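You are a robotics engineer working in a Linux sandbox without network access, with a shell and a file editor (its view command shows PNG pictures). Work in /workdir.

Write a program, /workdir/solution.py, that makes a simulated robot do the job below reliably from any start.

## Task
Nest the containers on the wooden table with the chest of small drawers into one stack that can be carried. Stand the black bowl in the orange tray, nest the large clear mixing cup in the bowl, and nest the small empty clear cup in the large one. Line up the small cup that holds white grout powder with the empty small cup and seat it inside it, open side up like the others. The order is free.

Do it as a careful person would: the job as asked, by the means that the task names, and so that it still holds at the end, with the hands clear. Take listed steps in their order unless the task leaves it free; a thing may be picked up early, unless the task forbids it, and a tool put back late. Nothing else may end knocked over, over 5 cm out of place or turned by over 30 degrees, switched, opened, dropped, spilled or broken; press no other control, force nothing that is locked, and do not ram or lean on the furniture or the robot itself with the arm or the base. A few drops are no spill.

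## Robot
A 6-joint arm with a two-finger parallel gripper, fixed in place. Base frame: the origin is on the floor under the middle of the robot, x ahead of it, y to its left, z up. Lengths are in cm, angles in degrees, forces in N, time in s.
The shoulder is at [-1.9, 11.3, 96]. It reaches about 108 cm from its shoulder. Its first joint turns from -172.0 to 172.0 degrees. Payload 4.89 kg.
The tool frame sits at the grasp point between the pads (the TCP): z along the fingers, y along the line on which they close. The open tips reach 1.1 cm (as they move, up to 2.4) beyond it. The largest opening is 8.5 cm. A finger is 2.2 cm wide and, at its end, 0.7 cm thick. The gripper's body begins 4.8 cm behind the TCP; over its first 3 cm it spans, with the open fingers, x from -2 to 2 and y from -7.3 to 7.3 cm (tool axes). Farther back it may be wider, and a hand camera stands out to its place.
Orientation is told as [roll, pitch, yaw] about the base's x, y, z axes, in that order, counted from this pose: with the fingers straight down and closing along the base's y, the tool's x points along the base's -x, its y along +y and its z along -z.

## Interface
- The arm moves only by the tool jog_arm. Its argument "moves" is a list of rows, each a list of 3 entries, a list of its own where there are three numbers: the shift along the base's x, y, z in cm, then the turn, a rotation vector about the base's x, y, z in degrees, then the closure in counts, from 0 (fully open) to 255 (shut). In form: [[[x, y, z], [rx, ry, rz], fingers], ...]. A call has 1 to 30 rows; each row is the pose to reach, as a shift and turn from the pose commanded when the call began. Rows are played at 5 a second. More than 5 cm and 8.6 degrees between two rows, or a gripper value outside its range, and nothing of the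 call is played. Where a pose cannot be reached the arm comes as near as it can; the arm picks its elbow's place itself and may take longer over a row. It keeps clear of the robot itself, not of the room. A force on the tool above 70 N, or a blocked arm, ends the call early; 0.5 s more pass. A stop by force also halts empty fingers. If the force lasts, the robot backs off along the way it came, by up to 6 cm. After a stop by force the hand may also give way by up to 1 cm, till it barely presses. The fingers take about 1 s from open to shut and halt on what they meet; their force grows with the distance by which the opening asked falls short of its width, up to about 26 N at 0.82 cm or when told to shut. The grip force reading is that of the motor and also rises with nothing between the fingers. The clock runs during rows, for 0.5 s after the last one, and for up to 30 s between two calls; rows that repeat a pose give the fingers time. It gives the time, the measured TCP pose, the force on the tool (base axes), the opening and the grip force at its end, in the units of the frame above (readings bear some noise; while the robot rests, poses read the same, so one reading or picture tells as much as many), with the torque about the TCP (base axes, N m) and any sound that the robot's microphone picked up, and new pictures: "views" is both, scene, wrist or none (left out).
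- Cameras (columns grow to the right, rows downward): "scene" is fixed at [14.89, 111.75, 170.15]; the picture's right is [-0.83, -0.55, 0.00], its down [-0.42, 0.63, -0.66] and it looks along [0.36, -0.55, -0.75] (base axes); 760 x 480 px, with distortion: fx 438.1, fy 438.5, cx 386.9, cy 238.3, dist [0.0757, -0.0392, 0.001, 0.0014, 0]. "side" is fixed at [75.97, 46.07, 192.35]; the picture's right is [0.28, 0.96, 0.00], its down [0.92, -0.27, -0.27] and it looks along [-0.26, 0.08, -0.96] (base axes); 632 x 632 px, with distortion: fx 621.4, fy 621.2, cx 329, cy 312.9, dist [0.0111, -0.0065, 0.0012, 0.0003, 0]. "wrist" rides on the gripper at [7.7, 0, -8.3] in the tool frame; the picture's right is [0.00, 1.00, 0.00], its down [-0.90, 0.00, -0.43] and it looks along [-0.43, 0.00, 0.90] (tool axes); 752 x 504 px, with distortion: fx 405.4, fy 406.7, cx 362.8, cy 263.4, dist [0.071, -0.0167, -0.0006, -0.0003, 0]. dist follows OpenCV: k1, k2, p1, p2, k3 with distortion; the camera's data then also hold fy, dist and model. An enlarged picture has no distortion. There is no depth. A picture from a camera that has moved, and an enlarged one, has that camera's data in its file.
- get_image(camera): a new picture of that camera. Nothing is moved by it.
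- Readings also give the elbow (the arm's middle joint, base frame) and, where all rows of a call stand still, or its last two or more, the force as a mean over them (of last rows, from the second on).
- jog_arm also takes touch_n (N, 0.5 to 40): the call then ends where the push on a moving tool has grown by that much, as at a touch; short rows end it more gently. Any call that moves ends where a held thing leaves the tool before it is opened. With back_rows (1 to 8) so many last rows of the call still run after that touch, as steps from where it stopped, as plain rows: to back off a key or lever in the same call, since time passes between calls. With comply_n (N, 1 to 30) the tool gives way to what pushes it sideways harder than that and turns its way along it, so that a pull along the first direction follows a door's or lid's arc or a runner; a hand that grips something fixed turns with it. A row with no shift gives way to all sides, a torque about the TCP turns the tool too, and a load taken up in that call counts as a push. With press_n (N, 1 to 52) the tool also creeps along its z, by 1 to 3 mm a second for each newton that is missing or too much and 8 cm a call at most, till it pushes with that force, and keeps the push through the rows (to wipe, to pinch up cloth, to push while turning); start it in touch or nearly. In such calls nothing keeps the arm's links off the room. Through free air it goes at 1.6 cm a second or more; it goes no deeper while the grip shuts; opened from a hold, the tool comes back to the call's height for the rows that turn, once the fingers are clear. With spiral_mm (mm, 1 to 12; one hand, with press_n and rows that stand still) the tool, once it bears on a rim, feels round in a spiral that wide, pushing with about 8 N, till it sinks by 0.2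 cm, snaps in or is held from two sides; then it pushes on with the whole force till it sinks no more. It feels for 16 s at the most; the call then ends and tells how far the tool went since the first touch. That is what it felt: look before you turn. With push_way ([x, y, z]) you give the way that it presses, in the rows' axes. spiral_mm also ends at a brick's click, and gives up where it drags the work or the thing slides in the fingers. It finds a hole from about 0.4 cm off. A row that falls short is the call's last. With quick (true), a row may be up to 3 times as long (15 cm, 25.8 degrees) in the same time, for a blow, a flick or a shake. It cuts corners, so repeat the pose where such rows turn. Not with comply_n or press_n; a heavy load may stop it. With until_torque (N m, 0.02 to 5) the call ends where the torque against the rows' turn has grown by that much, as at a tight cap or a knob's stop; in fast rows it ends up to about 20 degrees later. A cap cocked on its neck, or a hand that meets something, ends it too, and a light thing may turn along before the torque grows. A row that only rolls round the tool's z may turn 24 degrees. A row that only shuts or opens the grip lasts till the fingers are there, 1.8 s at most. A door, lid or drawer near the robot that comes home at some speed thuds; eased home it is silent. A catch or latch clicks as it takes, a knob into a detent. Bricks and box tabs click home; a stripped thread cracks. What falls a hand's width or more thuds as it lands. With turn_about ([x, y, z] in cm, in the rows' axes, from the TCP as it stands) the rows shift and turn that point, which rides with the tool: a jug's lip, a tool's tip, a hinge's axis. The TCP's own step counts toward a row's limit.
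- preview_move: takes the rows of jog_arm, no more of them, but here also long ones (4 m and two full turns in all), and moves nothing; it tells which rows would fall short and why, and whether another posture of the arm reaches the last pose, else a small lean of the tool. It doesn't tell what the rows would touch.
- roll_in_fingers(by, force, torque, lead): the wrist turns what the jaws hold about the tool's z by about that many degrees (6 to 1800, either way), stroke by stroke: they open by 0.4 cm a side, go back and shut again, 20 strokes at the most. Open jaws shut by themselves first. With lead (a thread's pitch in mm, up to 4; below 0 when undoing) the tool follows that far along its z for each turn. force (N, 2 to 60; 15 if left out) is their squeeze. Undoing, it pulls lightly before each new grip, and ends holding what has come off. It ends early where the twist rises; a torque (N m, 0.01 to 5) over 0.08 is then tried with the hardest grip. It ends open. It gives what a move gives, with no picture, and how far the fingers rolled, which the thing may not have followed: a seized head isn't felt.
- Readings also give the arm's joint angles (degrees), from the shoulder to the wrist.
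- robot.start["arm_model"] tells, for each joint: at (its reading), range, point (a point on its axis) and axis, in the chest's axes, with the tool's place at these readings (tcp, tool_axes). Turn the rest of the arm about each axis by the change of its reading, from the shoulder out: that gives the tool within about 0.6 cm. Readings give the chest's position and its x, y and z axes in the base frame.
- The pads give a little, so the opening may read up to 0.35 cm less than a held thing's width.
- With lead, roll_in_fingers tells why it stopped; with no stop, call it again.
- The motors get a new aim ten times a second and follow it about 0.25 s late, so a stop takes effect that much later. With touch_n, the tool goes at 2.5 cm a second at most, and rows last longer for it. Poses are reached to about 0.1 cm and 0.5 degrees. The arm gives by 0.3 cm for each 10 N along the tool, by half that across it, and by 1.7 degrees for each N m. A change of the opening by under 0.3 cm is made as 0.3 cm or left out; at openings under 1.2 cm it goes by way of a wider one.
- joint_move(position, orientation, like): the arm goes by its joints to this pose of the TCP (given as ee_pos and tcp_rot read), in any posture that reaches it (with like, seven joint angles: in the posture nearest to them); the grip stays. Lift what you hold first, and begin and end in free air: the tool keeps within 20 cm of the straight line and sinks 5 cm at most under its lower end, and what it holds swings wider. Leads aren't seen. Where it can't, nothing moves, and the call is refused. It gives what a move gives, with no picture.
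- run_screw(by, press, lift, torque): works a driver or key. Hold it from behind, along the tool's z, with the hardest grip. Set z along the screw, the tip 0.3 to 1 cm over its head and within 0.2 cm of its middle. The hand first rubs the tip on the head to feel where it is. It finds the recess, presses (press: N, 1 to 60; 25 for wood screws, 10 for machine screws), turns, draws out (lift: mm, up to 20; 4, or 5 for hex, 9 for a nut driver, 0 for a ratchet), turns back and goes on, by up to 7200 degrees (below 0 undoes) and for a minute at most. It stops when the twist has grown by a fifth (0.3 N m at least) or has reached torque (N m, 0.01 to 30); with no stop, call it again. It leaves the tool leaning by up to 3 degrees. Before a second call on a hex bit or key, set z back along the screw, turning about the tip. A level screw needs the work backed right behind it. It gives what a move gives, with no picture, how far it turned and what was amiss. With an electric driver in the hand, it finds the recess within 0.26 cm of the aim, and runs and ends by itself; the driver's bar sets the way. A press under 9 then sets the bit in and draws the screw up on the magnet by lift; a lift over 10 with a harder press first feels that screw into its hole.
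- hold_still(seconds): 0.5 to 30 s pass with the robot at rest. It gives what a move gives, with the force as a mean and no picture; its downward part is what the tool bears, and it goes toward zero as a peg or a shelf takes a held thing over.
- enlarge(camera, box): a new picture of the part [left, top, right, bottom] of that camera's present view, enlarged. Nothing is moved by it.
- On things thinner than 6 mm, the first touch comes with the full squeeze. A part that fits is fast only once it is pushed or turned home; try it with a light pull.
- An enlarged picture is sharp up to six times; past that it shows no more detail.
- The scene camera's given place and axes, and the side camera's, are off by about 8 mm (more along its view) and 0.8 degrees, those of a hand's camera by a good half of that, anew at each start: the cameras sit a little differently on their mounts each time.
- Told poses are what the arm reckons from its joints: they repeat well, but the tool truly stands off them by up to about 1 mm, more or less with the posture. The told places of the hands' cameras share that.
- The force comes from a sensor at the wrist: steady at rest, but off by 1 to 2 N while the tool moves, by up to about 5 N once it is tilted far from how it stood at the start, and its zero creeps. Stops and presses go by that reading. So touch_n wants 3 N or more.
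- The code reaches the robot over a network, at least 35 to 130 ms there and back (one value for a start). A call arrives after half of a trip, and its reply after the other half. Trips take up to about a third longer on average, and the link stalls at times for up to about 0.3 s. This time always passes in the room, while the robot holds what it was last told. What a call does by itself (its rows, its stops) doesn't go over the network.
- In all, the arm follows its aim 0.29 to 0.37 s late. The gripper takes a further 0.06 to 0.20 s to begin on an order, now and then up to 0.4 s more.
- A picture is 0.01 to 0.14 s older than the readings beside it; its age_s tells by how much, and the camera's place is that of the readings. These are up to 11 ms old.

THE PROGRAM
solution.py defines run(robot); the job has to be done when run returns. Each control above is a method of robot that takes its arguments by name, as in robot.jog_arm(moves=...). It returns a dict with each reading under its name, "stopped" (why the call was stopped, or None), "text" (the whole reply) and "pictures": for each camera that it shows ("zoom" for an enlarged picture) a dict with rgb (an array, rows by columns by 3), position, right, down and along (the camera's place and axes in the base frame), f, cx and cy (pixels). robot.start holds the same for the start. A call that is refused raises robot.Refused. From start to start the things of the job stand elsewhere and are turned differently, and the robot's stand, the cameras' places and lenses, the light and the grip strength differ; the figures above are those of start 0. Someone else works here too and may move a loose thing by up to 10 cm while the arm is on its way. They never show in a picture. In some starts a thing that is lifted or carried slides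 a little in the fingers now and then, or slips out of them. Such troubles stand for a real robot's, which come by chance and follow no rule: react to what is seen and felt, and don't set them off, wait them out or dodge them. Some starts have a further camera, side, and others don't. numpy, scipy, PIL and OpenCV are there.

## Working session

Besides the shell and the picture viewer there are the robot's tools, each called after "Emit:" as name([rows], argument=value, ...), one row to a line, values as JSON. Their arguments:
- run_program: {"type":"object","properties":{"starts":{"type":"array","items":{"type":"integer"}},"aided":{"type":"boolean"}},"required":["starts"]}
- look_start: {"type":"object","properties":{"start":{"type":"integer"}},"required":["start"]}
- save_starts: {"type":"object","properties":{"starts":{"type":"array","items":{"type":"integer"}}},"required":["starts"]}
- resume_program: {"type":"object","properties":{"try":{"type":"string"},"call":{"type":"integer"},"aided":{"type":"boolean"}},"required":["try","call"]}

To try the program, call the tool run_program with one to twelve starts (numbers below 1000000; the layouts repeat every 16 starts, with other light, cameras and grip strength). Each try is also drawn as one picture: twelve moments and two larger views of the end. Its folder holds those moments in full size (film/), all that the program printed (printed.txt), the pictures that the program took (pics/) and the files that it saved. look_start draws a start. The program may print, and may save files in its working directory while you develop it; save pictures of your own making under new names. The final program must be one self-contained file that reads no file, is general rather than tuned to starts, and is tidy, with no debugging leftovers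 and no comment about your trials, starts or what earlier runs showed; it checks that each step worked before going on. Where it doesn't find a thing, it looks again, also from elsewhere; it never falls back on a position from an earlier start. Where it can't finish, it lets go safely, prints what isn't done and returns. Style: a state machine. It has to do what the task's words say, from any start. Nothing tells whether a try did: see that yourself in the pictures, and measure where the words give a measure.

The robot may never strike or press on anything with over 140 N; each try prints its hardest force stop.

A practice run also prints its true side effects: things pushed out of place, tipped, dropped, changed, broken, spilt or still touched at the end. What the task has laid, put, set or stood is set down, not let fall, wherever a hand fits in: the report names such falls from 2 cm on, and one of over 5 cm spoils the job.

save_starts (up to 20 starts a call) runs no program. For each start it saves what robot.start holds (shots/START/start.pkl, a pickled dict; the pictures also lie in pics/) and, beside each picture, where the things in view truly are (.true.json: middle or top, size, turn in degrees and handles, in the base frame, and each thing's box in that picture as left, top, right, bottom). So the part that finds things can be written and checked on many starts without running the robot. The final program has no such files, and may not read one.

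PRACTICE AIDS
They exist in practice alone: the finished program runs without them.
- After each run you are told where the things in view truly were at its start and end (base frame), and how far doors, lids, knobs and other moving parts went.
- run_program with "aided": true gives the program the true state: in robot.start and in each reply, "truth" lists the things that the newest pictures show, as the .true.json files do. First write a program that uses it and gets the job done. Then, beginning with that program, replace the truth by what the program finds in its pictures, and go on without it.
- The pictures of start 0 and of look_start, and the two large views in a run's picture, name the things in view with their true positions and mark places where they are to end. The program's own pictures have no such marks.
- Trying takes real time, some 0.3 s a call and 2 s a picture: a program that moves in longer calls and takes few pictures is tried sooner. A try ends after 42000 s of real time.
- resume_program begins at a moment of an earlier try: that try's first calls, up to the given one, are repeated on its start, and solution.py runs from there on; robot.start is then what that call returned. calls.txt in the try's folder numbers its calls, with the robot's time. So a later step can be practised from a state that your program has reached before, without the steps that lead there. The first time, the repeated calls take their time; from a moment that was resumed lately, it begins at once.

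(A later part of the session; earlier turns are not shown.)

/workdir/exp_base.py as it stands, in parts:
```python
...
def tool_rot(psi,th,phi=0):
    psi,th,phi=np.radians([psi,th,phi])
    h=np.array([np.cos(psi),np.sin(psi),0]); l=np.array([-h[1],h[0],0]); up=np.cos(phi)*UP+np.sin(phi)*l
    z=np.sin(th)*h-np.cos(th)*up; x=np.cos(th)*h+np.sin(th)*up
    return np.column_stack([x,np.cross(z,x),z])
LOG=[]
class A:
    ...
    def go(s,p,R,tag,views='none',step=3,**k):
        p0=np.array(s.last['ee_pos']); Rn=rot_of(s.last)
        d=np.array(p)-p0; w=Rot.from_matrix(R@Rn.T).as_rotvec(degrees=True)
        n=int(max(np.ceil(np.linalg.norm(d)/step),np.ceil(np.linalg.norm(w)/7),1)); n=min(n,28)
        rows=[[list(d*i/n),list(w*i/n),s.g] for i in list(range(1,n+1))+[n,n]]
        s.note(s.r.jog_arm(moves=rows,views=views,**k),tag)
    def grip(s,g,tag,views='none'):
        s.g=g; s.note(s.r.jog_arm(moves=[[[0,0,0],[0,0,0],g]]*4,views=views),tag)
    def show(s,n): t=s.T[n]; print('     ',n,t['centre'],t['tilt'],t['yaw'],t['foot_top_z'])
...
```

Emit:
run_program(starts=[6], aided=true)

```text
start 6: the program ran to its end; ended at 28 s after 11 calls; force stops 0; side effects: powder cup is still touched; picture: runs/004_start6/film.png
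truly, at the start (base frame, cm): grout bowl middle [49.0, 66.0, 91.8], turned -45.0 degrees; empty hardware tray middle [32.8, 86.1, 89.2], turned 72.0 degrees; mixing cup middle [60.3, 54.7, 93.0], turned -45.0 degrees; empty paint cup middle [73.6, 51.3, 92.0], turned 15.0 degrees; cup of grout powder middle [76.6, 39.4, 92.0], turned -45.0 degrees
truly, at the end (base frame, cm): grout bowl middle [49.0, 66.0, 91.8], turned -45.0 degrees; empty hardware tray middle [32.8, 86.1, 89.2], turned 72.0 degrees; mixing cup middle [60.3, 54.7, 93.0], turned -45.0 degrees; empty paint cup middle [74.2, 52.1, 92.6], turned 15.0 degrees; cup of grout powder middle [73.7, 51.2, 101.4], turned -37.0 degrees; tees drawer middle [85.0, 75.9, 108.4], slid to 0.0 (shut 0.0, open 16.0); catches drawer middle [85.0, 75.9, 99.9], slid to 0.0 (shut 0.0, open 16.0); old hardware drawer middle [85.0, 75.9, 116.9], slid to 0.0 (shut 0.0, open 16.0); spare drawer middle [85.0, 75.9, 91.4], slid to 0.0 (shut 0.0, open 16.0); elbows drawer middle [73.0, 87.9, 108.4], slid to 0.0 (shut 0.0, open 16.0); nickel hinges drawer middle [73.0, 87.9, 99.9], slid to 0.0 (shut 0.0, open 16.0); yellow nuts drawer middle [73.0, 87.9, 116.9], slid to 0.0 (shut 0.0, open 16.0); nickel knobs drawer middle [73.0, 87.9, 91.4], slid to 0.0 (shut 0.0, open 16.0)
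truly, parts that move: catches drawer slides from 0 (shut) to 160 (open) mm: 0 at the start, 0 to 0 on the way, 0 at the end; tees drawer slides from 0 (shut) to 160 (open) mm: 0 at the start, 0 to 0 on the way, 0 at the end; spare drawer slides from 0 (shut) to 160 (open) mm: 0 at the start, 0 to 0 on the way, 0 at the end; old hardware drawer slides from 0 (shut) to 160 (open) mm: 0 at the start, 0 to 0 on the way, 0 at the end; elbows drawer slides from 0 (shut) to 160 (open) mm: 0 at the start, 0 to 0 on the way, 0 at the end; nickel hinges drawer slides from 0 (shut) to 160 (open) mm: 0 at the start, 0 to 0 on the way, 0 at the end; yellow nuts drawer slides from 0 (shut) to 160 (open) mm: 0 at the start, 0 to 0 on the way, 0 at the end; nickel knobs drawer slides from 0 (shut) to 160 (open) mm: 0 at the start, 0 to 0 on the way, 0 at the end
start [32.36, 34.59, 125.12] q 81.7 34.7 F [0.0, 0.0, 0.0] [0.0, 0.0, 0.0] w 8.51 0.1 None
down [76.51, 39.36, 95.49] q 84.3 165.0 F [0.0, 0.6, 0.7] [-0.11, 0.07, -0.06] w 8.51 0.0 None
      cup of grout powder [76.6, 39.4, 92.0] 0 -45.0 [88.0, 96.0]
shut [76.5, 39.36, 95.51] q 83.9 165.0 F [-0.3, -0.1, 0.7] [-0.04, 0.03, -0.02] w 7.2 38.9 None
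      cup of grout powder [76.6, 39.4, 92.0] 0 -45.0 [88.0, 96.0]
lift [76.49, 39.37, 105.47] q 77.2 165.2 F [-0.4, 0.7, -1.4] [-0.09, -0.08, -0.1] w 7.2 40.0 None
      cup of grout powder [76.6, 39.5, 102.0] 1 -45.0 [97.9, 106.0]
touch 5 0 [73.65, 51.09, 99.75] q 72.8 165.5 F [0.8, -0.2, 0.0] [-0.01, 0.05, -0.03] w 7.2 40.2 stopped in row 19: the force on the tool changed by as much as was asked; the commanded pose now lies on the row's line, as far along as the tool got
      cup of grout powder [73.7, 51.2, 96.2] 1 -37.0 [92.2, 100.3]
      empty paint cup [73.7, 51.3, 92.0] 0 15.0 [88.0, 96.0]
press [73.63, 51.09, 99.75] q 72.9 165.5 F [1.0, 0.0, 0.6] [-0.01, 0.0, -0.02] w 7.2 39.8 stopped in row 6: the force on the tool changed by as much as was asked; the commanded pose now lies on the row's line, as far along as the tool got
      cup of grout powder [73.7, 51.2, 96.2] 1 -37.0 [92.2, 100.3]
      empty paint cup [73.7, 51.3, 92.0] 0 15.0 [88.0, 96.0]
STUCK
      empty paint cup [73.7, 51.3, 93.2] 1 15.0 [89.1, 97.2]
```

```bash
cd /workdir; ls . runs; python3 - <<'E'
base=open('exp_base.py').read()
open('solution.py','w').write(base+'''
def around(foot,th,dpsi):
    psi=np.degrees(np.arctan2(foot[1],foot[0]-6))+dpsi
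    R=tool_rot(psi,th,0); P=foot+UP*(8-0.7)
    return P+R[:,2]*(1.0/np.cos(np.radians(th))-1.4),R
def run(robot):
    a=A(robot); a.go(a.last['ee_pos'],tool_rot(90,0),'_turn'); a.g=0
    a.go([55,42,115],tool_rot(50,25),'_view','both')
    n='cup of grout powder'; e='empty paint cup'; th=30
    foot=lambda n: np.array(a.T[n]['centre'][:2]+[a.T[n]['foot_top_z'][0]])
    p,R=around(foot(n),th,5)
    a.go([p[0],p[1],104],R,'_over','wrist'); a.go(p,R,'_down',step=1.5)
    a.grip(60,'shut')
    a.go(p+UP*10,R,'_lift','wrist',step=1.5)
    q,R=around(foot(e),th,5)
    a.go(q+UP*9.5,R,'_carry','wrist')
    q[:2]+=foot(e)[:2]-foot(n)[:2]
    a.go(q+UP*9,R,'_carry')
    a.go(q+UP*3,R,'_touch','wrist',step=.3,touch_n=4); a.show(n); a.show(e)
    print('rel yaw mod', (a.T[n]['yaw']-a.T[e]['yaw'])%(360/14), a.T[n]['yaw']-a.T[e]['yaw'])
    a.go(q+UP*3,R,'_press','wrist',step=.15,touch_n=10); a.show(n)
    a.grip(0,'_open'); a.go(q+UP*12,R,'_up','wrist'); a.show(n); a.show(e)
    pickle.dump(LOG,open('out.pkl','wb'))
''')
E
```

```text
.:
cal.py
exp_base.py
lib_dev.py
meas.py
pics
runs
shots
solution.py
start0

runs:
002_start0
003_start0
004_start6
```

Emit:
run_program(starts=[4,8,11,14,13,3], aided=true)

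```text
start 4: the program ran to its end; ended at 31 s after 12 calls; force stops 0; side effects: none; picture: runs/005_start4/film.png
truly, at the start (base frame, cm): grout bowl middle [63.1, 66.8, 91.8], turned -18.0 degrees; empty hardware tray middle [42.2, 83.0, 89.2], turned -130.0 degrees; mixing cup middle [70.9, 51.2, 93.0], turned -45.0 degrees; empty paint cup middle [84.6, 47.9, 92.0], turned 81.0 degrees; cup of grout powder middle [87.1, 35.9, 92.0], turned -45.0 degrees
truly, at the end (base frame, cm): grout bowl middle [63.1, 66.8, 91.8], turned -18.0 degrees; empty hardware tray middle [42.2, 83.0, 89.2], turned -130.0 degrees; mixing cup middle [70.9, 51.2, 93.0], turned -45.0 degrees; empty paint cup middle [84.7, 47.8, 92.0], turned 81.0 degrees; cup of grout powder middle [84.7, 47.8, 96.4], turned -37.0 degrees; tees drawer middle [95.6, 72.4, 108.4], slid to 0.0 (shut 0.0, open 16.0); catches drawer middle [95.6, 72.4, 99.9], slid to 0.0 (shut 0.0, open 16.0); old hardware drawer middle [95.6, 72.4, 116.9], slid to 0.0 (shut 0.0, open 16.0); spare drawer middle [95.6, 72.4, 91.4], slid to 0.0 (shut 0.0, open 16.0); elbows drawer middle [83.6, 84.4, 108.4], slid to 0.0 (shut 0.0, open 16.0); nickel hinges drawer middle [83.6, 84.4, 99.9], slid to 0.0 (shut 0.0, open 16.0); yellow nuts drawer middle [83.6, 84.4, 116.9], slid to 0.0 (shut 0.0, open 16.0); work room light switch middle [116.2, 69.6, 115.4], turned to 40.0 degrees (shut 0.0, open 40.0); nickel knobs drawer middle [83.6, 84.4, 91.4], slid to 0.0 (shut 0.0, open 16.0)
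truly, parts that move: catches drawer slides from 0 (shut) to 160 (open) mm: 0 at the start, 0 to 0 on the way, 0 at the end; tees drawer slides from 0 (shut) to 160 (open) mm: 0 at the start, 0 to 0 on the way, 0 at the end; spare drawer slides from 0 (shut) to 160 (open) mm: 0 at the start, 0 to 0 on the way, 0 at the end; old hardware drawer slides from 0 (shut) to 160 (open) mm: 0 at the start, 0 to 0 on the way, 0 at the end; elbows drawer slides from 0 (shut) to 160 (open) mm: 0 at the start, 0 to 0 on the way, 0 at the end; nickel hinges drawer slides from 0 (shut) to 160 (open) mm: 0 at the start, 0 to 0 on the way, 0 at the end; yellow nuts drawer slides from 0 (shut) to 160 (open) mm: 0 at the start, 0 to 0 on the way, 0 at the end; nickel knobs drawer slides from 0 (shut) to 160 (open) mm: 0 at the start, 0 to 0 on the way, 0 at the end
start [45.88, 11.99, 126.7] q 80.8 -2.1 F [0.0, 0.0, 0.0] [0.0, 0.0, 0.0] w 8.52 0.0 None
shut [87.02, 35.81, 95.57] q 66.2 166.3 F [-0.4, -0.1, 2.8] [-0.03, -0.11, 0.0] w 7.24 31.0 None
      cup of grout powder [84.7, 47.8, 96.4] 0 -38.0 [92.4, 100.4]
      empty paint cup [84.7, 47.8, 92.0] 0 81.0 [88.0, 96.0]
rel yaw mod 9.571428571428577 -119.0
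      cup of grout powder [84.8, 47.8, 96.4] 0 -37.0 [92.4, 100.4]
      cup of grout powder [84.7, 47.8, 96.4] 0 -37.0 [92.4, 100.4]
      empty paint cup [84.7, 47.8, 92.0] 0 81.0 [88.0, 96.0]

start 8: the program ran to its end; ended at 31 s after 12 calls; force stops 0; side effects: none; picture: runs/005_start8/film.png
truly, at the start (base frame, cm): grout bowl middle [62.6, 66.2, 91.8], turned 158.0 degrees; empty hardware tray middle [43.0, 83.4, 89.2], turned -75.0 degrees; mixing cup middle [67.4, 47.9, 93.0], turned 132.0 degrees; empty paint cup middle [79.7, 51.2, 92.0], turned -30.0 degrees; cup of grout powder middle [87.1, 35.9, 92.0], turned -45.0 degrees
truly, at the end (base frame, cm): grout bowl middle [62.6, 66.2, 91.8], turned 158.0 degrees; empty hardware tray middle [43.0, 83.4, 89.2], turned -75.0 degrees; mixing cup middle [67.4, 47.9, 93.0], turned 132.0 degrees; empty paint cup middle [79.7, 51.2, 92.0], turned -30.0 degrees; cup of grout powder middle [79.7, 51.2, 96.2], turned -34.0 degrees; tees drawer middle [95.6, 72.4, 108.4], slid to 0.0 (shut 0.0, open 16.0); catches drawer middle [95.6, 72.4, 99.9], slid to 0.0 (shut 0.0, open 16.0); old hardware drawer middle [95.6, 72.4, 116.9], slid to 0.0 (shut 0.0, open 16.0); spare drawer middle [95.6, 72.4, 91.4], slid to 0.0 (shut 0.0, open 16.0); elbows drawer middle [83.6, 84.4, 108.4], slid to 0.0 (shut 0.0, open 16.0); nickel hinges drawer middle [83.6, 84.4, 99.9], slid to 0.0 (shut 0.0, open 16.0); yellow nuts drawer middle [83.6, 84.4, 116.9], slid to 0.0 (shut 0.0, open 16.0); nickel knobs drawer middle [83.6, 84.4, 91.4], slid to 0.0 (shut 0.0, open 16.0)
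truly, parts that move: catches drawer slides from 0 (shut) to 160 (open) mm: 0 at the start, 0 to 0 on the way, 0 at the end; tees drawer slides from 0 (shut) to 160 (open) mm: 0 at the start, 0 to 0 on the way, 0 at the end; spare drawer slides from 0 (shut) to 160 (open) mm: 0 at the start, 0 to 0 on the way, 0 at the end; old hardware drawer slides from 0 (shut) to 160 (open) mm: 0 at the start, 0 to 0 on the way, 0 at the end; elbows drawer slides from 0 (shut) to 160 (open) mm: 0 at the start, 0 to 0 on the way, 0 at the end; nickel hinges drawer slides from 0 (shut) to 160 (open) mm: 0 at the start, 0 to 0 on the way, 0 at the end; yellow nuts drawer slides from 0 (shut) to 160 (open) mm: 0 at the start, 0 to 0 on the way, 0 at the end; nickel knobs drawer slides from 0 (shut) to 160 (open) mm: 0 at the start, 0 to 0 on the way, 0 at the end
start [36.84, 29.85, 127.46] q 77.8 25.8 F [0.0, 0.0, 0.0] [0.0, 0.0, 0.0] w 8.52 0.1 None
shut [86.96, 35.88, 95.56] q 66.7 166.4 F [0.3, 0.6, 2.1] [-0.06, -0.01, -0.03] w 7.24 31.4 None
      cup of grout powder [79.8, 51.2, 96.2] 0 -34.0 [92.2, 100.3]
      empty paint cup [79.7, 51.2, 92.0] 0 -30.0 [88.0, 96.0]
rel yaw mod 21.714285714285715 -4.0
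      cup of grout powder [79.8, 51.2, 96.2] 0 -34.0 [92.2, 100.3]
      cup of grout powder [79.7, 51.2, 96.2] 0 -34.0 [92.2, 100.3]
      empty paint cup [79.7, 51.2, 92.0] 0 -30.0 [88.0, 96.0]

start 11: the program ran to its end; ended at 29 s after 12 calls; force stops 0; side effects: none; picture: runs/005_start11/film.png
truly, at the start (base frame, cm): grout bowl middle [49.0, 66.0, 91.8], turned -45.0 degrees; empty hardware tray middle [38.8, 82.5, 89.2], turned 161.0 degrees; mixing cup middle [60.3, 54.7, 93.0], turned -45.0 degrees; empty paint cup middle [72.9, 51.0, 92.0], turned 70.0 degrees; cup of grout powder middle [76.6, 39.4, 92.0], turned -45.0 degrees
truly, at the end (base frame, cm): grout bowl middle [49.0, 66.0, 91.8], turned -45.0 degrees; empty hardware tray middle [38.8, 82.5, 89.2], turned 161.0 degrees; mixing cup middle [60.3, 54.7, 93.0], turned -45.0 degrees; empty paint cup middle [73.0, 50.8, 92.0], turned 67.0 degrees; cup of grout powder middle [73.0, 50.8, 96.4], turned -36.0 degrees; tees drawer middle [85.0, 75.9, 108.4], slid to 0.0 (shut 0.0, open 16.0); catches drawer middle [85.0, 75.9, 99.9], slid to 0.0 (shut 0.0, open 16.0); old hardware drawer middle [85.0, 75.9, 116.9], slid to 0.0 (shut 0.0, open 16.0); spare drawer middle [85.0, 75.9, 91.4], slid to 0.0 (shut 0.0, open 16.0); elbows drawer middle [73.0, 87.9, 108.4], slid to 0.0 (shut 0.0, open 16.0); nickel hinges drawer middle [73.0, 87.9, 99.9], slid to 0.0 (shut 0.0, open 16.0); yellow nuts drawer middle [73.0, 87.9, 116.9], slid to 0.0 (shut 0.0, open 16.0); nickel knobs drawer middle [73.0, 87.9, 91.4], slid to 0.0 (shut 0.0, open 16.0)
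truly, parts that move: catches drawer slides from 0 (shut) to 160 (open) mm: 0 at the start, 0 to 0 on the way, 0 at the end; tees drawer slides from 0 (shut) to 160 (open) mm: 0 at the start, 0 to 0 on the way, 0 at the end; spare drawer slides from 0 (shut) to 160 (open) mm: 0 at the start, 0 to 0 on the way, 0 at the end; old hardware drawer slides from 0 (shut) to 160 (open) mm: 0 at the start, 0 to 0 on the way, 0 at the end; elbows drawer slides from 0 (shut) to 160 (open) mm: 0 at the start, 0 to 0 on the way, 0 at the end; nickel hinges drawer slides from 0 (shut) to 160 (open) mm: 0 at the start, 0 to 0 on the way, 0 at the end; yellow nuts drawer slides from 0 (shut) to 160 (open) mm: 0 at the start, 0 to 0 on the way, 0 at the end; nickel knobs drawer slides from 0 (shut) to 160 (open) mm: 0 at the start, 0 to 0 on the way, 0 at the end
start [36.17, 36.08, 123.47] q 80.3 33.6 F [0.0, 0.0, 0.0] [0.0, 0.0, 0.0] w 8.51 0.0 None
shut [76.56, 39.33, 95.52] q 84.2 165.1 F [0.3, -1.3, -0.9] [0.21, -0.05, 0.08] w 7.19 19.8 None
      cup of grout powder [72.8, 50.9, 96.6] 3 -35.0 [92.3, 100.8]
      empty paint cup [73.0, 50.9, 92.1] 1 68.0 [88.0, 96.2]
rel yaw mod 25.571428571428577 -103.0
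      cup of grout powder [72.8, 50.9, 96.5] 2 -35.0 [92.3, 100.7]
      cup of grout powder [73.0, 50.8, 96.4] 1 -36.0 [92.3, 100.5]
      empty paint cup [73.0, 50.8, 92.0] 0 67.0 [88.0, 96.0]

start 14: the program ran to its end; ended at 31 s after 12 calls; force stops 0; side effects: none; picture: runs/005_start14/film.png
truly, at the start (base frame, cm): grout bowl middle [60.2, 70.4, 91.8], turned -120.0 degrees; empty hardware tray middle [42.4, 84.0, 89.2], turned 176.0 degrees; mixing cup middle [67.4, 54.7, 93.0], turned -45.0 degrees; empty paint cup middle [81.2, 50.6, 92.0], turned 138.0 degrees; cup of grout powder middle [83.6, 39.4, 92.0], turned -45.0 degrees
truly, at the end (base frame, cm): grout bowl middle [60.2, 70.4, 91.8], turned -120.0 degrees; empty hardware tray middle [42.4, 84.0, 89.2], turned 176.0 degrees; mixing cup middle [67.4, 54.7, 93.0], turned -45.0 degrees; empty paint cup middle [81.2, 50.6, 92.0], turned 139.0 degrees; cup of grout powder middle [81.2, 50.6, 96.2], turned -37.0 degrees; tees drawer middle [92.1, 75.9, 108.4], slid to 0.0 (shut 0.0, open 16.0); catches drawer middle [92.1, 75.9, 99.9], slid to 0.0 (shut 0.0, open 16.0); old hardware drawer middle [92.1, 75.9, 116.9], slid to 0.0 (shut 0.0, open 16.0); spare drawer middle [92.1, 75.9, 91.4], slid to 0.0 (shut 0.0, open 16.0); wire nut middle [78.7, 85.8, 116.2], turned -69.0 degrees; elbows drawer middle [80.1, 87.9, 108.4], slid to 0.0 (shut 0.0, open 16.0); nickel hinges drawer middle [80.1, 87.9, 99.9], slid to 0.0 (shut 0.0, open 16.0); yellow nuts drawer middle [80.1, 87.9, 116.9], slid to 0.0 (shut 0.0, open 16.0); nickel knobs drawer middle [80.1, 87.9, 91.4], slid to 0.0 (shut 0.0, open 16.0)
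truly, parts that move: catches drawer slides from 0 (shut) to 160 (open) mm: 0 at the start, 0 to 0 on the way, 0 at the end; tees drawer slides from 0 (shut) to 160 (open) mm: 0 at the start, 0 to 0 on the way, 0 at the end; spare drawer slides from 0 (shut) to 160 (open) mm: 0 at the start, 0 to 0 on the way, 0 at the end; old hardware drawer slides from 0 (shut) to 160 (open) mm: 0 at the start, 0 to 0 on the way, 0 at the end; elbows drawer slides from 0 (shut) to 160 (open) mm: 0 at the start, 0 to 0 on the way, 0 at the end; nickel hinges drawer slides from 0 (shut) to 160 (open) mm: 0 at the start, 0 to 0 on the way, 0 at the end; yellow nuts drawer slides from 0 (shut) to 160 (open) mm: 0 at the start, 0 to 0 on the way, 0 at the end; nickel knobs drawer slides from 0 (shut) to 160 (open) mm: 0 at the start, 0 to 0 on the way, 0 at the end
start [31.97, 21.99, 129.93] q 81.5 17.2 F [0.0, 0.0, 0.0] [0.0, 0.0, 0.0] w 8.53 0.1 None
shut [83.55, 39.37, 95.56] q 70.6 166.2 F [0.3, 0.4, 2.3] [0.16, -0.11, 0.03] w 7.16 20.8 None
      cup of grout powder [81.2, 50.6, 96.2] 0 -37.0 [92.2, 100.3]
      empty paint cup [81.2, 50.6, 92.0] 0 139.0 [88.0, 96.0]
rel yaw mod 4.000000000000007 -176.0
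      cup of grout powder [81.2, 50.6, 96.2] 0 -37.0 [92.2, 100.3]
      cup of grout powder [81.2, 50.6, 96.2] 0 -37.0 [92.2, 100.3]
      empty paint cup [81.2, 50.6, 92.0] 0 139.0 [88.0, 96.0]

start 13: the program ran to its end; ended at 27 s after 12 calls; force stops 0; side effects: cup is still touched; picture: runs/005_start13/film.png
truly, at the start (base frame, cm): grout bowl middle [61.0, 70.9, 91.8], turned -172.0 degrees; empty hardware tray middle [37.7, 84.2, 89.2], turned 177.0 degrees; mixing cup middle [71.6, 58.0, 93.0], turned 46.0 degrees; empty paint cup middle [78.1, 48.5, 92.0], turned -113.0 degrees; cup of grout powder middle [83.6, 39.4, 92.0], turned -45.0 degrees
truly, at the end (base frame, cm): grout bowl middle [61.0, 70.9, 91.8], turned -172.0 degrees; empty hardware tray middle [37.7, 84.2, 89.2], turned 177.0 degrees; mixing cup middle [72.1, 57.3, 101.6], turned 44.0 degrees; empty paint cup middle [78.1, 48.5, 92.0], turned -113.0 degrees; cup of grout powder middle [83.6, 39.4, 92.0], turned -45.0 degrees; tees drawer middle [92.1, 75.9, 108.4], slid to 0.0 (shut 0.0, open 16.0); catches drawer middle [92.1, 75.9, 99.9], slid to 0.0 (shut 0.0, open 16.0); old hardware drawer middle [92.1, 75.9, 116.9], slid to 0.0 (shut 0.0, open 16.0); spare drawer middle [92.1, 75.9, 91.4], slid to 0.0 (shut 0.0, open 16.0); elbows drawer middle [80.1, 87.9, 108.4], slid to 0.0 (shut 0.0, open 16.0); nickel hinges drawer middle [80.1, 87.9, 99.9], slid to 0.0 (shut 0.0, open 16.0); yellow nuts drawer middle [80.1, 87.9, 116.9], slid to 0.0 (shut 0.0, open 16.0); nickel knobs drawer middle [80.1, 87.9, 91.4], slid to 0.0 (shut 0.0, open 16.0); braces drawer middle [68.1, 99.9, 108.4], slid to 0.0 (shut 0.0, open 16.0); brass hinges drawer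 middle [68.1, 99.9, 99.9], slid to 0.0 (shut 0.0, open 16.0); red nuts drawer middle [68.1, 99.9, 116.9], slid to 0.0 (shut 0.0, open 16.0)
truly, parts that move: tees drawer slides from 0 (shut) to 160 (open) mm: 0 at the start, 0 to 0 on the way, 0 at the end; catches drawer slides from 0 (shut) to 160 (open) mm: 0 at the start, 0 to 0 on the way, 0 at the end; old hardware drawer slides from 0 (shut) to 160 (open) mm: 0 at the start, 0 to 0 on the way, 0 at the end; spare drawer slides from 0 (shut) to 160 (open) mm: 0 at the start, 0 to 0 on the way, 0 at the end; elbows drawer slides from 0 (shut) to 160 (open) mm: 0 at the start, 0 to 0 on the way, 0 at the end; nickel hinges drawer slides from 0 (shut) to 160 (open) mm: 0 at the start, 0 to 0 on the way, 0 at the end; yellow nuts drawer slides from 0 (shut) to 160 (open) mm: 0 at the start, 0 to 0 on the way, 0 at the end; nickel knobs drawer slides from 0 (shut) to 160 (open) mm: 0 at the start, 0 to 0 on the way, 0 at the end
start [6.05, 38.32, 126.51] q 84.5 69.5 F [0.0, 0.0, 0.0] [0.0, 0.0, 0.0] w 8.51 0.0 None
shut [10.97, 38.66, 125.4] q 87.8 156.3 F [-0.1, 0.0, -0.1] [-0.02, -0.03, 0.0] w 6.54 0.1 None
      cup of grout powder [83.6, 39.4, 92.0] 0 -45.0 [88.0, 96.0]
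      empty paint cup [78.1, 48.5, 92.0] 0 -113.0 [88.0, 96.0]
rel yaw mod 16.57142857142857 68.0
      cup of grout powder [83.6, 39.4, 92.0] 0 -45.0 [88.0, 96.0]
      cup of grout powder [83.6, 39.4, 92.0] 0 -45.0 [88.0, 96.0]
      empty paint cup [78.1, 48.5, 92.0] 0 -113.0 [88.0, 96.0]

start 3: the program ran to its end; ended at 30 s after 12 calls; force stops 0; side effects: none; picture: runs/005_start3/film.png
truly, at the start (base frame, cm): grout bowl middle [49.0, 66.0, 91.8], turned -45.0 degrees; empty hardware tray middle [32.2, 84.8, 89.2], turned -110.0 degrees; mixing cup middle [61.9, 57.3, 93.0], turned 123.0 degrees; empty paint cup middle [65.6, 44.3, 92.0], turned -118.0 degrees; cup of grout powder middle [76.6, 39.4, 92.0], turned -45.0 degrees
truly, at the end (base frame, cm): grout bowl middle [49.0, 66.0, 91.8], turned -45.0 degrees; empty hardware tray middle [32.2, 84.8, 89.2], turned -110.0 degrees; mixing cup middle [61.9, 57.3, 93.0], turned 123.0 degrees; empty paint cup middle [65.5, 44.2, 92.0], turned -118.0 degrees; cup of grout powder middle [65.5, 44.2, 96.2], turned -38.0 degrees; tees drawer middle [85.0, 75.9, 108.4], slid to 0.0 (shut 0.0, open 16.0); catches drawer middle [85.0, 75.9, 99.9], slid to 0.0 (shut 0.0, open 16.0); old hardware drawer middle [85.0, 75.9, 116.9], slid to 0.0 (shut 0.0, open 16.0); spare drawer middle [85.0, 75.9, 91.4], slid to 0.0 (shut 0.0, open 16.0); elbows drawer middle [73.0, 87.9, 108.4], slid to 0.0 (shut 0.0, open 16.0); nickel hinges drawer middle [73.0, 87.9, 99.9], slid to 0.0 (shut 0.0, open 16.0)
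truly, parts that move: catches drawer slides from 0 (shut) to 160 (open) mm: 0 at the start, 0 to 0 on the way, 0 at the end; tees drawer slides from 0 (shut) to 160 (open) mm: 0 at the start, 0 to 0 on the way, 0 at the end; spare drawer slides from 0 (shut) to 160 (open) mm: 0 at the start, 0 to 0 on the way, 0 at the end; old hardware drawer slides from 0 (shut) to 160 (open) mm: 0 at the start, 0 to 0 on the way, 0 at the end; elbows drawer slides from 0 (shut) to 160 (open) mm: 0 at the start, 0 to 0 on the way, 0 at the end; nickel hinges drawer slides from 0 (shut) to 160 (open) mm: 0 at the start, 0 to 0 on the way, 0 at the end
start [24.2, 39.14, 128.41] q 75.7 47.0 F [0.0, 0.0, 0.0] [0.0, 0.0, 0.0] w 8.53 0.1 None
shut [76.51, 39.37, 95.54] q 84.2 164.8 F [-0.5, 1.3, 0.5] [-0.14, -0.02, -0.12] w 7.24 42.2 None
      cup of grout powder [65.5, 44.2, 96.2] 0 -38.0 [92.2, 100.3]
      empty paint cup [65.5, 44.2, 92.0] 0 -118.0 [88.0, 96.0]
rel yaw mod 2.857142857142854 80.0
      cup of grout powder [65.5, 44.2, 96.2] 0 -38.0 [92.2, 100.3]
      cup of grout powder [65.5, 44.2, 96.2] 0 -38.0 [92.2, 100.3]
      empty paint cup [65.5, 44.2, 92.0] 0 -118.0 [88.0, 96.0]
```

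```bash
cd /workdir; python3 -c "
import pickle
for tag,r in pickle.load(open('runs/005_start13/out.pkl','rb')):
    print(tag,r['ee_pos'],r['tcp_rot'],r['joint angles'],r['stopped'], [l for l in r['text'].split('\n') if not any(l.startswith(k) for k in ('time','ee_','tcp','cont','ft_','grip','joint','elbow','chest','mean'))])
print(list(r.keys()))
" | cut -c1-420
```

```text
start [6.05, 38.32, 126.51] [0.1, 0.0, 0.0] [69.5, -14.9, 0.0, 84.5, 69.8, 90.0, 69.5] None []
_turn [6.07, 38.33, 126.51] [0.0, 0.1, -89.8] [69.4, -14.9, 0.0, 84.5, 69.7, 89.9, 159.1] None []
_view [10.99, 38.67, 125.38] [0.7, 2.4, -93.9] [62.3, -16.0, 0.0, 87.7, 74.3, 89.7, 156.2] None ["out of reach, approached as far as the arm can: row 2 (row 2: the arm would meet the robot's body; short by 0.9 cm and 1.0 degrees)"]
_over [10.96, 38.66, 125.4] [0.8, 2.4, -93.9] [62.4, -16.0, 0.0, 87.8, 74.3, 89.8, 156.3] None ["out of reach, approached as far as the arm can: row 1 (row 1: the arm would meet the robot's body; short by 2.9 cm and 2.0 degrees)"]
_down [10.96, 38.66, 125.4] [0.8, 2.4, -93.9] [62.4, -16.0, 0.0, 87.8, 74.3, 89.8, 156.3] None ["out of reach, approached as far as the arm can: row 1 (row 1: the arm would meet the robot's body; short by 2.8 cm and 2.0 degrees)"]
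shut [10.97, 38.66, 125.4] [0.8, 2.4, -93.9] [62.4, -16.0, 0.0, 87.8, 74.3, 89.8, 156.3] None []
_lift [10.96, 38.66, 125.4] [0.8, 2.4, -93.9] [62.4, -16.0, 0.0, 87.8, 74.3, 89.8, 156.3] None ["out of reach, approached as far as the arm can: row 1 (row 1: the arm would meet the robot's body; short by 2.7 cm and 2.0 degrees)"]
_carry [11.07, 38.68, 125.29] [0.8, 2.4, -93.9] [62.3, -16.0, 0.0, 87.9, 74.5, 89.8, 156.2] None ["out of reach, approached as far as the arm can: row 1 (row 1: the arm would meet the robot's body; short by 2.8 cm and 2.0 degrees)"]
_carry [72.51, 57.57, 104.54] [0.2, 30.0, -141.0] [31.1, 40.5, 0.0, 61.0, 131.2, 86.2, 173.1] None []
_touch [72.55, 57.49, 100.04] [0.1, 29.9, -141.0] [31.0, 42.1, 0.0, 64.8, 136.6, 86.2, 173.1] stopped in row 19: the force on the tool changed by as much as was asked; the commanded pose now lies on the row's line, as far along as the tool got ["stopped in row 19: the force on the tool changed by as much as was asked; the commanded pose now lies on the row's line, as far along as the tool got"]
_press [72.51, 57.42, 99.27] [1.0, 30.6, -140.7] [31.2, 42.2, 0.0, 66.2, 138.9, 86.9, 173.0] stopped in row 13: the force on the tool changed by as much as was asked; the commanded pose now lies on the row's line, as far along as the tool got ["stopped in row 13: the force on the tool changed by as much as was asked; the commanded pose now lies on the row's line, as far along as the tool got"]
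_open [72.49, 57.48, 99.17] [0.4, 30.6, -141.0] [31.0, 42.3, 0.0, 66.3, 139.0, 86.3, 173.2] None []
_up [72.53, 57.5, 107.51] [0.4, 30.0, -141.0] [31.1, 39.7, 0.0, 58.0, 127.4, 86.4, 173.1] None []
['stopped', 'text', 'time', 'ee_pos', 'tcp_rot', 'contact_force', 'mean force', 'ft_torque', 'grip_width', 'gripper_force', 'joint angles', 'elbow', "joints allow a turn about the tool's z of", 'chest position', 'chest axes', 'truth', 'pictures']
```

```bash
cd /workdir; python3 -c "
import pickle,cv2,numpy as np
L=pickle.load(open('runs/003_start0/out.pkl','rb'))
W=[(t,r['pictures']['wrist']['rgb']) for t,r in L if 'wrist' in r['pictures']]
print([(i,t) for i,(t,_) in enumerate(W)])
sel=[5,6,11,15,21,24,25,31,35]
ims=[cv2.resize(W[i][1],(600,402),interpolation=cv2.INTER_AREA) for i in sel]
cv2.imwrite('/tmp/a.png',np.vstack([np.hstack(ims[i:i+3]) for i in (0,3,6)])[:,:,::-1])
L=pickle.load(open('runs/005_start8/out.pkl','rb'))
W=[r['pictures']['wrist']['rgb'] for t,r in L if 'wrist' in r['pictures']]
cv2.imwrite('/tmp/b.png',np.hstack([W[3],W[4]])[:,:,::-1])
"
```

```text
[(0, 'start'), (1, 'view'), (2, 'over grout bowl'), (3, 'down'), (4, 'shut'), (5, 'lift'), (6, 'carry'), (7, 'lower'), (8, 'touch'), (9, 'open'), (10, 'up'), (11, 'up2'), (12, 'over mixing cup'), (13, 'down'), (14, 'shut'), (15, 'lift'), (16, 'carry'), (17, 'lower'), (18, 'touch'), (19, 'open'), (20, 'up'), (21, 'up2'), (22, 'over empty paint cup'), (23, 'down'), (24, 'shut'), (25, 'lift'), (26, 'carry'), (27, 'lower'), (28, 'touch'), (29, 'open'), (30, 'up'), (31, 'up2'), (32, 'over cup of grout powder'), (33, 'down'), (34, 'shut'), (35, 'lift'), (36, 'carry'), (37, 'lower'), (38, 'touch'), (39, 'open'), (40, 'up'), (41, 'up2')]
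```

View /tmp/a.png

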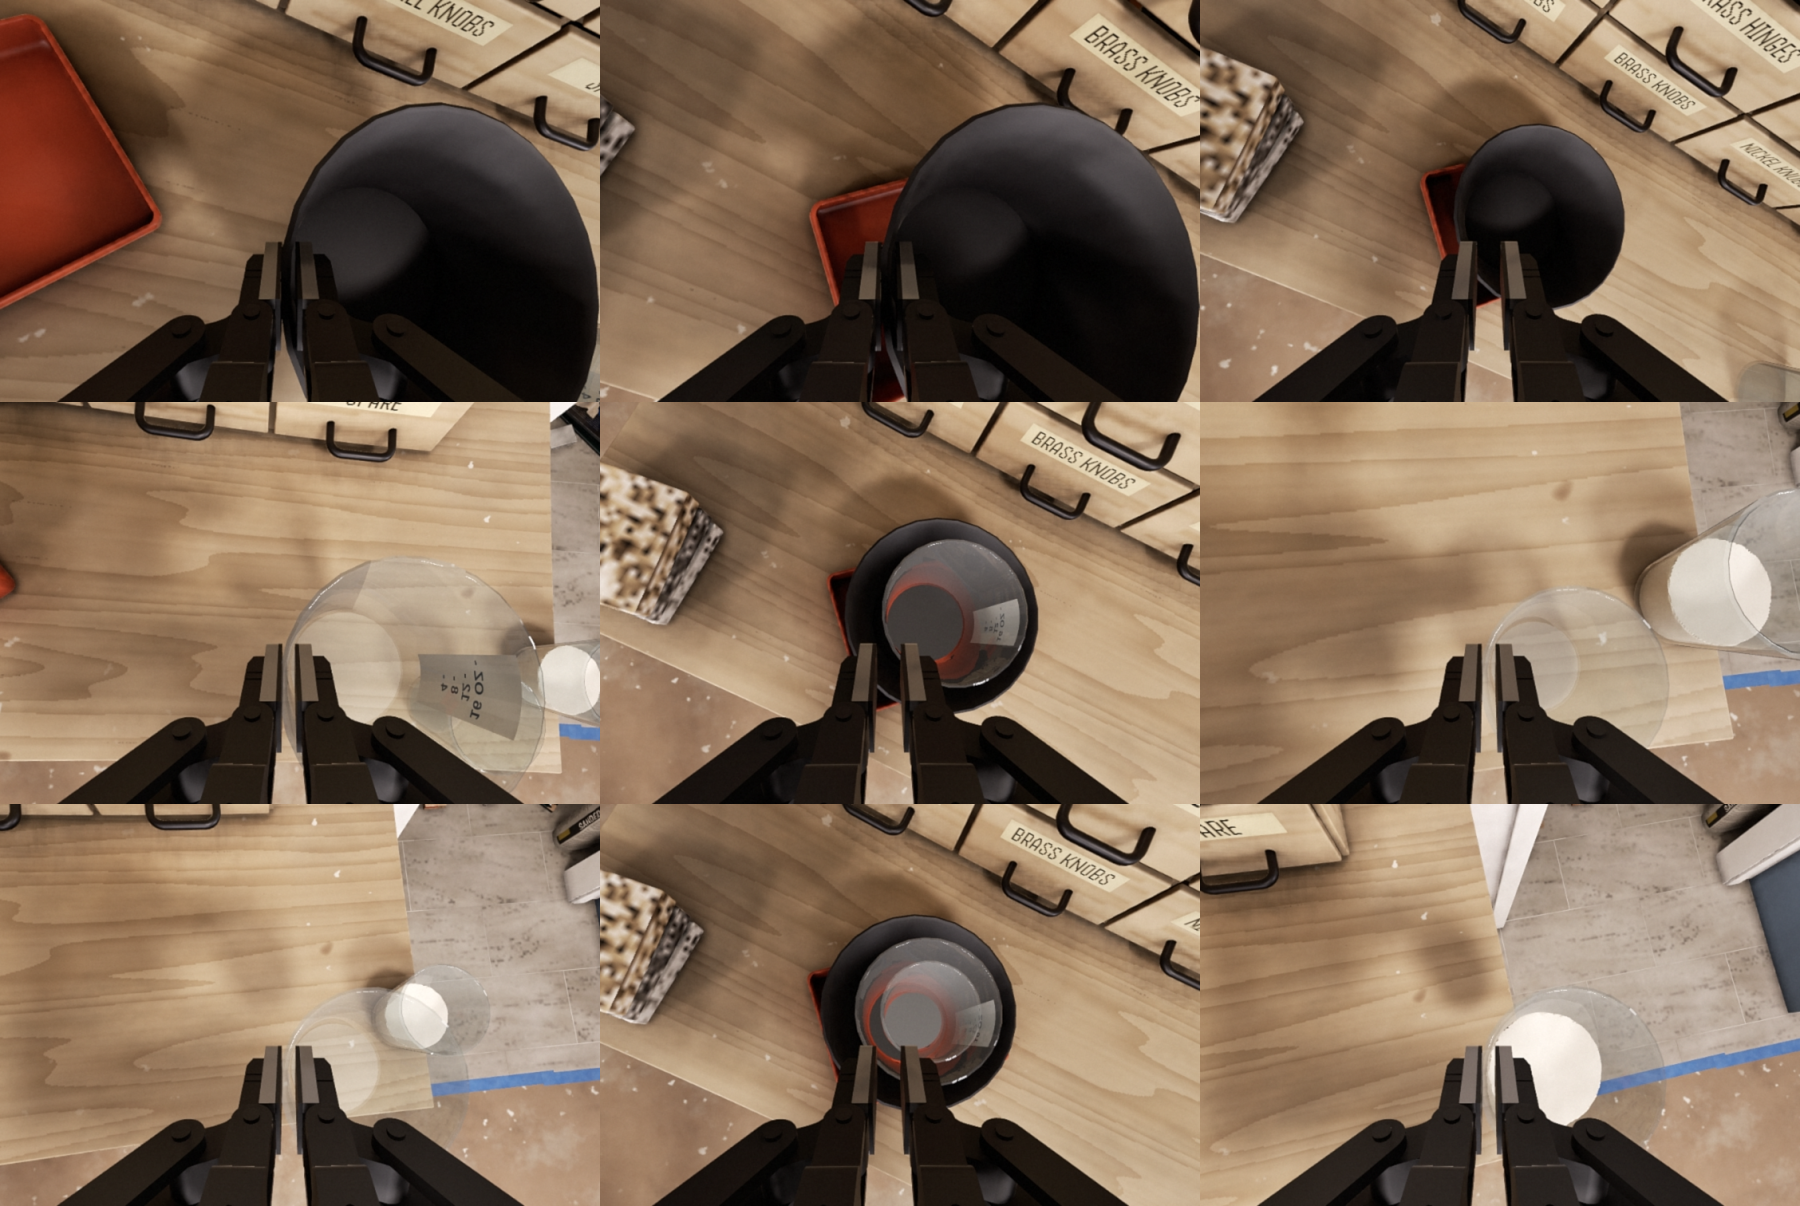

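View /tmp/b.png

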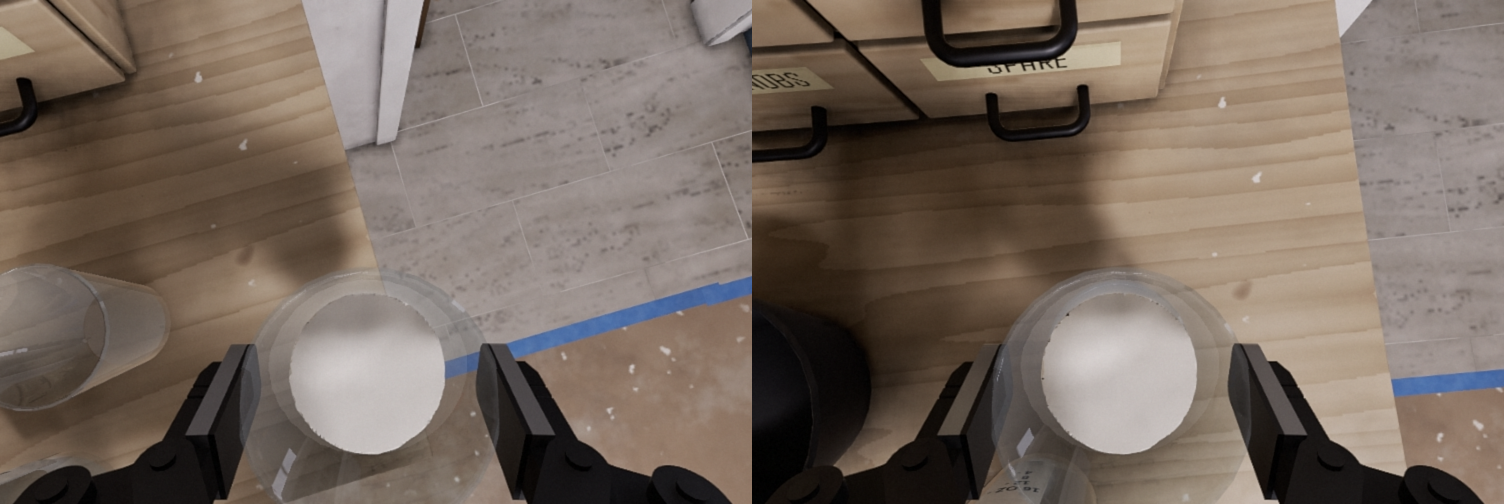

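```bash
cd /workdir; cat > solution.py <<'E'
import numpy as np, pickle
from scipy.spatial.transform import Rotation as Rot
R0=np.diag([-1.,1,-1]); UP=np.array([0,0,1.]); BASE=np.array([6.,0,96])
CAM=np.array([7.7,0,-8.3]); LOOK=np.array([-.4295,0,.9031])
def rot_of(r): return Rot.from_euler('xyz',r['tcp_rot'],degrees=True).as_matrix()@R0
def tool_rot(psi,th,phi=0,spin=0):
    return Rot.from_euler('ZXYZ',[psi,-phi,-th,spin],degrees=True).as_matrix()@np.diag([1.,-1,-1])
def azim(p): return np.degrees(np.arctan2(p[1],p[0]-6))
def polar(r,az,z): return np.array([6+r*np.cos(np.radians(az)),r*np.sin(np.radians(az)),z])
def arm(p,R):
    w=p-24.2*R[:,2]-BASE; q=np.arctan2(w[1],w[0])-np.arcsin(13.4/np.hypot(*w[:2]))
    h=np.array([np.cos(q),np.sin(q),0]); a5=np.cross(R[:,2],np.cross(UP,h)); a5/=np.linalg.norm(a5)
    w1=w-10*a5
    return np.hypot(w1@h,w1[2]), 180-np.degrees(np.arctan2(R[:,0]@np.cross(a5,R[:,2]),R[:,0]@a5))
LOG=[]
class A:
    def __init__(s,robot): s.r=robot; s.g=0; s.T={}; s.note(robot.start,'start')
    def note(s,r,tag):
        s.last=r; LOG.append((tag,r))
        tr=r.get('truth') or []
        for t in (tr['things'] if isinstance(tr,dict) else tr): s.T[t['name']]=t
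        if 'out of reach' in r['text'] or r['stopped']: print(tag,r['text'][-200:])
    def go(s,p,R,tag,views='none',step=4,**k):
        p0=np.array(s.last['ee_pos']); Rn=rot_of(s.last)
        d=np.array(p)-p0; w=Rot.from_matrix(R@Rn.T).as_rotvec(degrees=True)
        n=int(max(np.ceil(np.linalg.norm(d)/step),np.ceil(np.linalg.norm(w)/8),1)); n=min(n,28)
        rows=[[list(d*i/n),list(w*i/n),s.g] for i in list(range(1,n+1))+[n,n]]
        s.note(s.r.jog_arm(moves=rows,views=views,**k),tag)
def aim(t,dist,th0):
    for th in range(th0,80,3):
        R=tool_rot(azim(t)+5,th); p=t-R@(CAM+dist*LOOK)
        if arm(p,R)[0]<80: return p,R
def run(robot):
    a=A(robot); p=np.array(a.last['ee_pos']); az=azim(p)
    a.go(polar(60,az,125),rot_of(a.last),'out')
    a.go(polar(60,az,125),tool_rot(az+90,0),'turn')
    at=azim(a.T['empty hardware tray']['centre'])
    a.go(polar(62,(az+at-20)/2,124),tool_rot((az+at-20)/2+90,0),'swing')
    a.go(polar(66,at-20,122),tool_rot(at-20,25,0,120),'spin120','wrist')
    a.go(polar(68,at-10,122),tool_rot(at-10,28,0,60),'spin60','wrist')
    for d,r,z,th in ((0,60,122,55),(20,56,122,58),(40,60,122,55),(22,72,118,38)):
        a.go(polar(r,at-d,z),tool_rot(at-d+5,th),'survey','wrist')
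    for n in ['cup of grout powder','empty paint cup','mixing cup','grout bowl','empty hardware tray']:
        t=np.array(a.T[n]['centre'][:2]+[a.T[n]['foot_top_z'][1]])
        p,R=aim(t,24,32); a.go(p,R,'look '+n,'wrist')
    pickle.dump(LOG,open('out.pkl','wb'))
E
python3 - <<'E'
import sys; sys.path.insert(0,'/workdir')
import pickle,numpy as np, solution as S
b={}; exec(open('/workdir/exp_base.py').read(),b)
print(abs(S.tool_rot(50,30,12)-b['tool_rot'](50,30,12)).max())
for tag,r in pickle.load(open('/workdir/runs/003_start0/out.pkl','rb'))[::8]:
    q=r['joint angles']; print(S.arm(np.array(r['ee_pos']),S.rot_of(r)), np.sqrt(42.5**2+39.2**2+2*42.5*39.2*np.cos(np.radians(q[3]))), q[6])
print(S.arm(S.polar(66,48,122),S.tool_rot(48,25,0,120)),S.arm(S.polar(68,58,122),S.tool_rot(58,28,0,60)))
E
```

```text
Traceback (most recent call last):
  File "<stdin>", line 4, in <module>
  File "/workdir/solution.py", line 7, in tool_rot
    return Rot.from_euler('ZXYZ',[psi,-phi,-th,spin],degrees=True).as_matrix()@np.diag([1.,-1,-1])
           ~~~~~~~~~~~~~~^^^^^^^^^^^^^^^^^^^^^^^^^^^^^^^^^^^^^^^^^
  File "scipy/spatial/transform/_rotation.pyx", line 1413, in scipy.spatial.transform._rotation.Rotation.from_euler
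ValueError: Expected axis specification to be a non-empty string of upto 3 characters, got ZXYZ
```

```bash
cd /workdir; sed -i "s/return Rot.from_euler('ZXYZ',\[psi,-phi,-th,spin\],degrees=True).as_matrix()/return (Rot.from_euler('ZXY',[psi,-phi,-th],degrees=True)*Rot.from_euler('z',spin,degrees=True)).as_matrix()/" solution.py
python3 - <<'E'
import sys; sys.path.insert(0,'/workdir')
import pickle,numpy as np, solution as S
b={}; exec(open('/workdir/exp_base.py').read(),b)
print(abs(S.tool_rot(50,30,12)-b['tool_rot'](50,30,12)).max())
for tag,r in pickle.load(open('/workdir/runs/003_start0/out.pkl','rb'))[::8]:
    q=r['joint angles']; print(S.arm(np.array(r['ee_pos']),S.rot_of(r)), np.sqrt(42.5**2+39.2**2+2*42.5*39.2*np.cos(np.radians(q[3]))), q[6])
print(S.arm(S.polar(66,48,122),S.tool_rot(48,25,0,120)),S.arm(S.polar(68,58,122),S.tool_rot(58,28,0,60)))
E
```

```text
1.1102230246251565e-16
(np.float64(61.997880436038365), np.float64(35.0802439002631)) 62.02331056194707 35.1
(np.float64(74.17109912746892), np.float64(167.75187106269877)) 74.17833585584374 167.8
(np.float64(65.35690301111681), np.float64(169.04787108687475)) 65.36427438075567 169.1
(np.float64(59.01607665599878), np.float64(168.5443877284882)) 59.012029944967104 168.6
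(np.float64(72.82445480066205), np.float64(169.21089035986867)) 72.81064798941513 169.2
(np.float64(75.66587391201499), np.float64(169.563725647886)) 75.6539025334219 169.5
(np.float64(62.823692654931634), np.float64(47.35663262401263)) (np.float64(62.9237865875091), np.float64(107.86625004996421))
```

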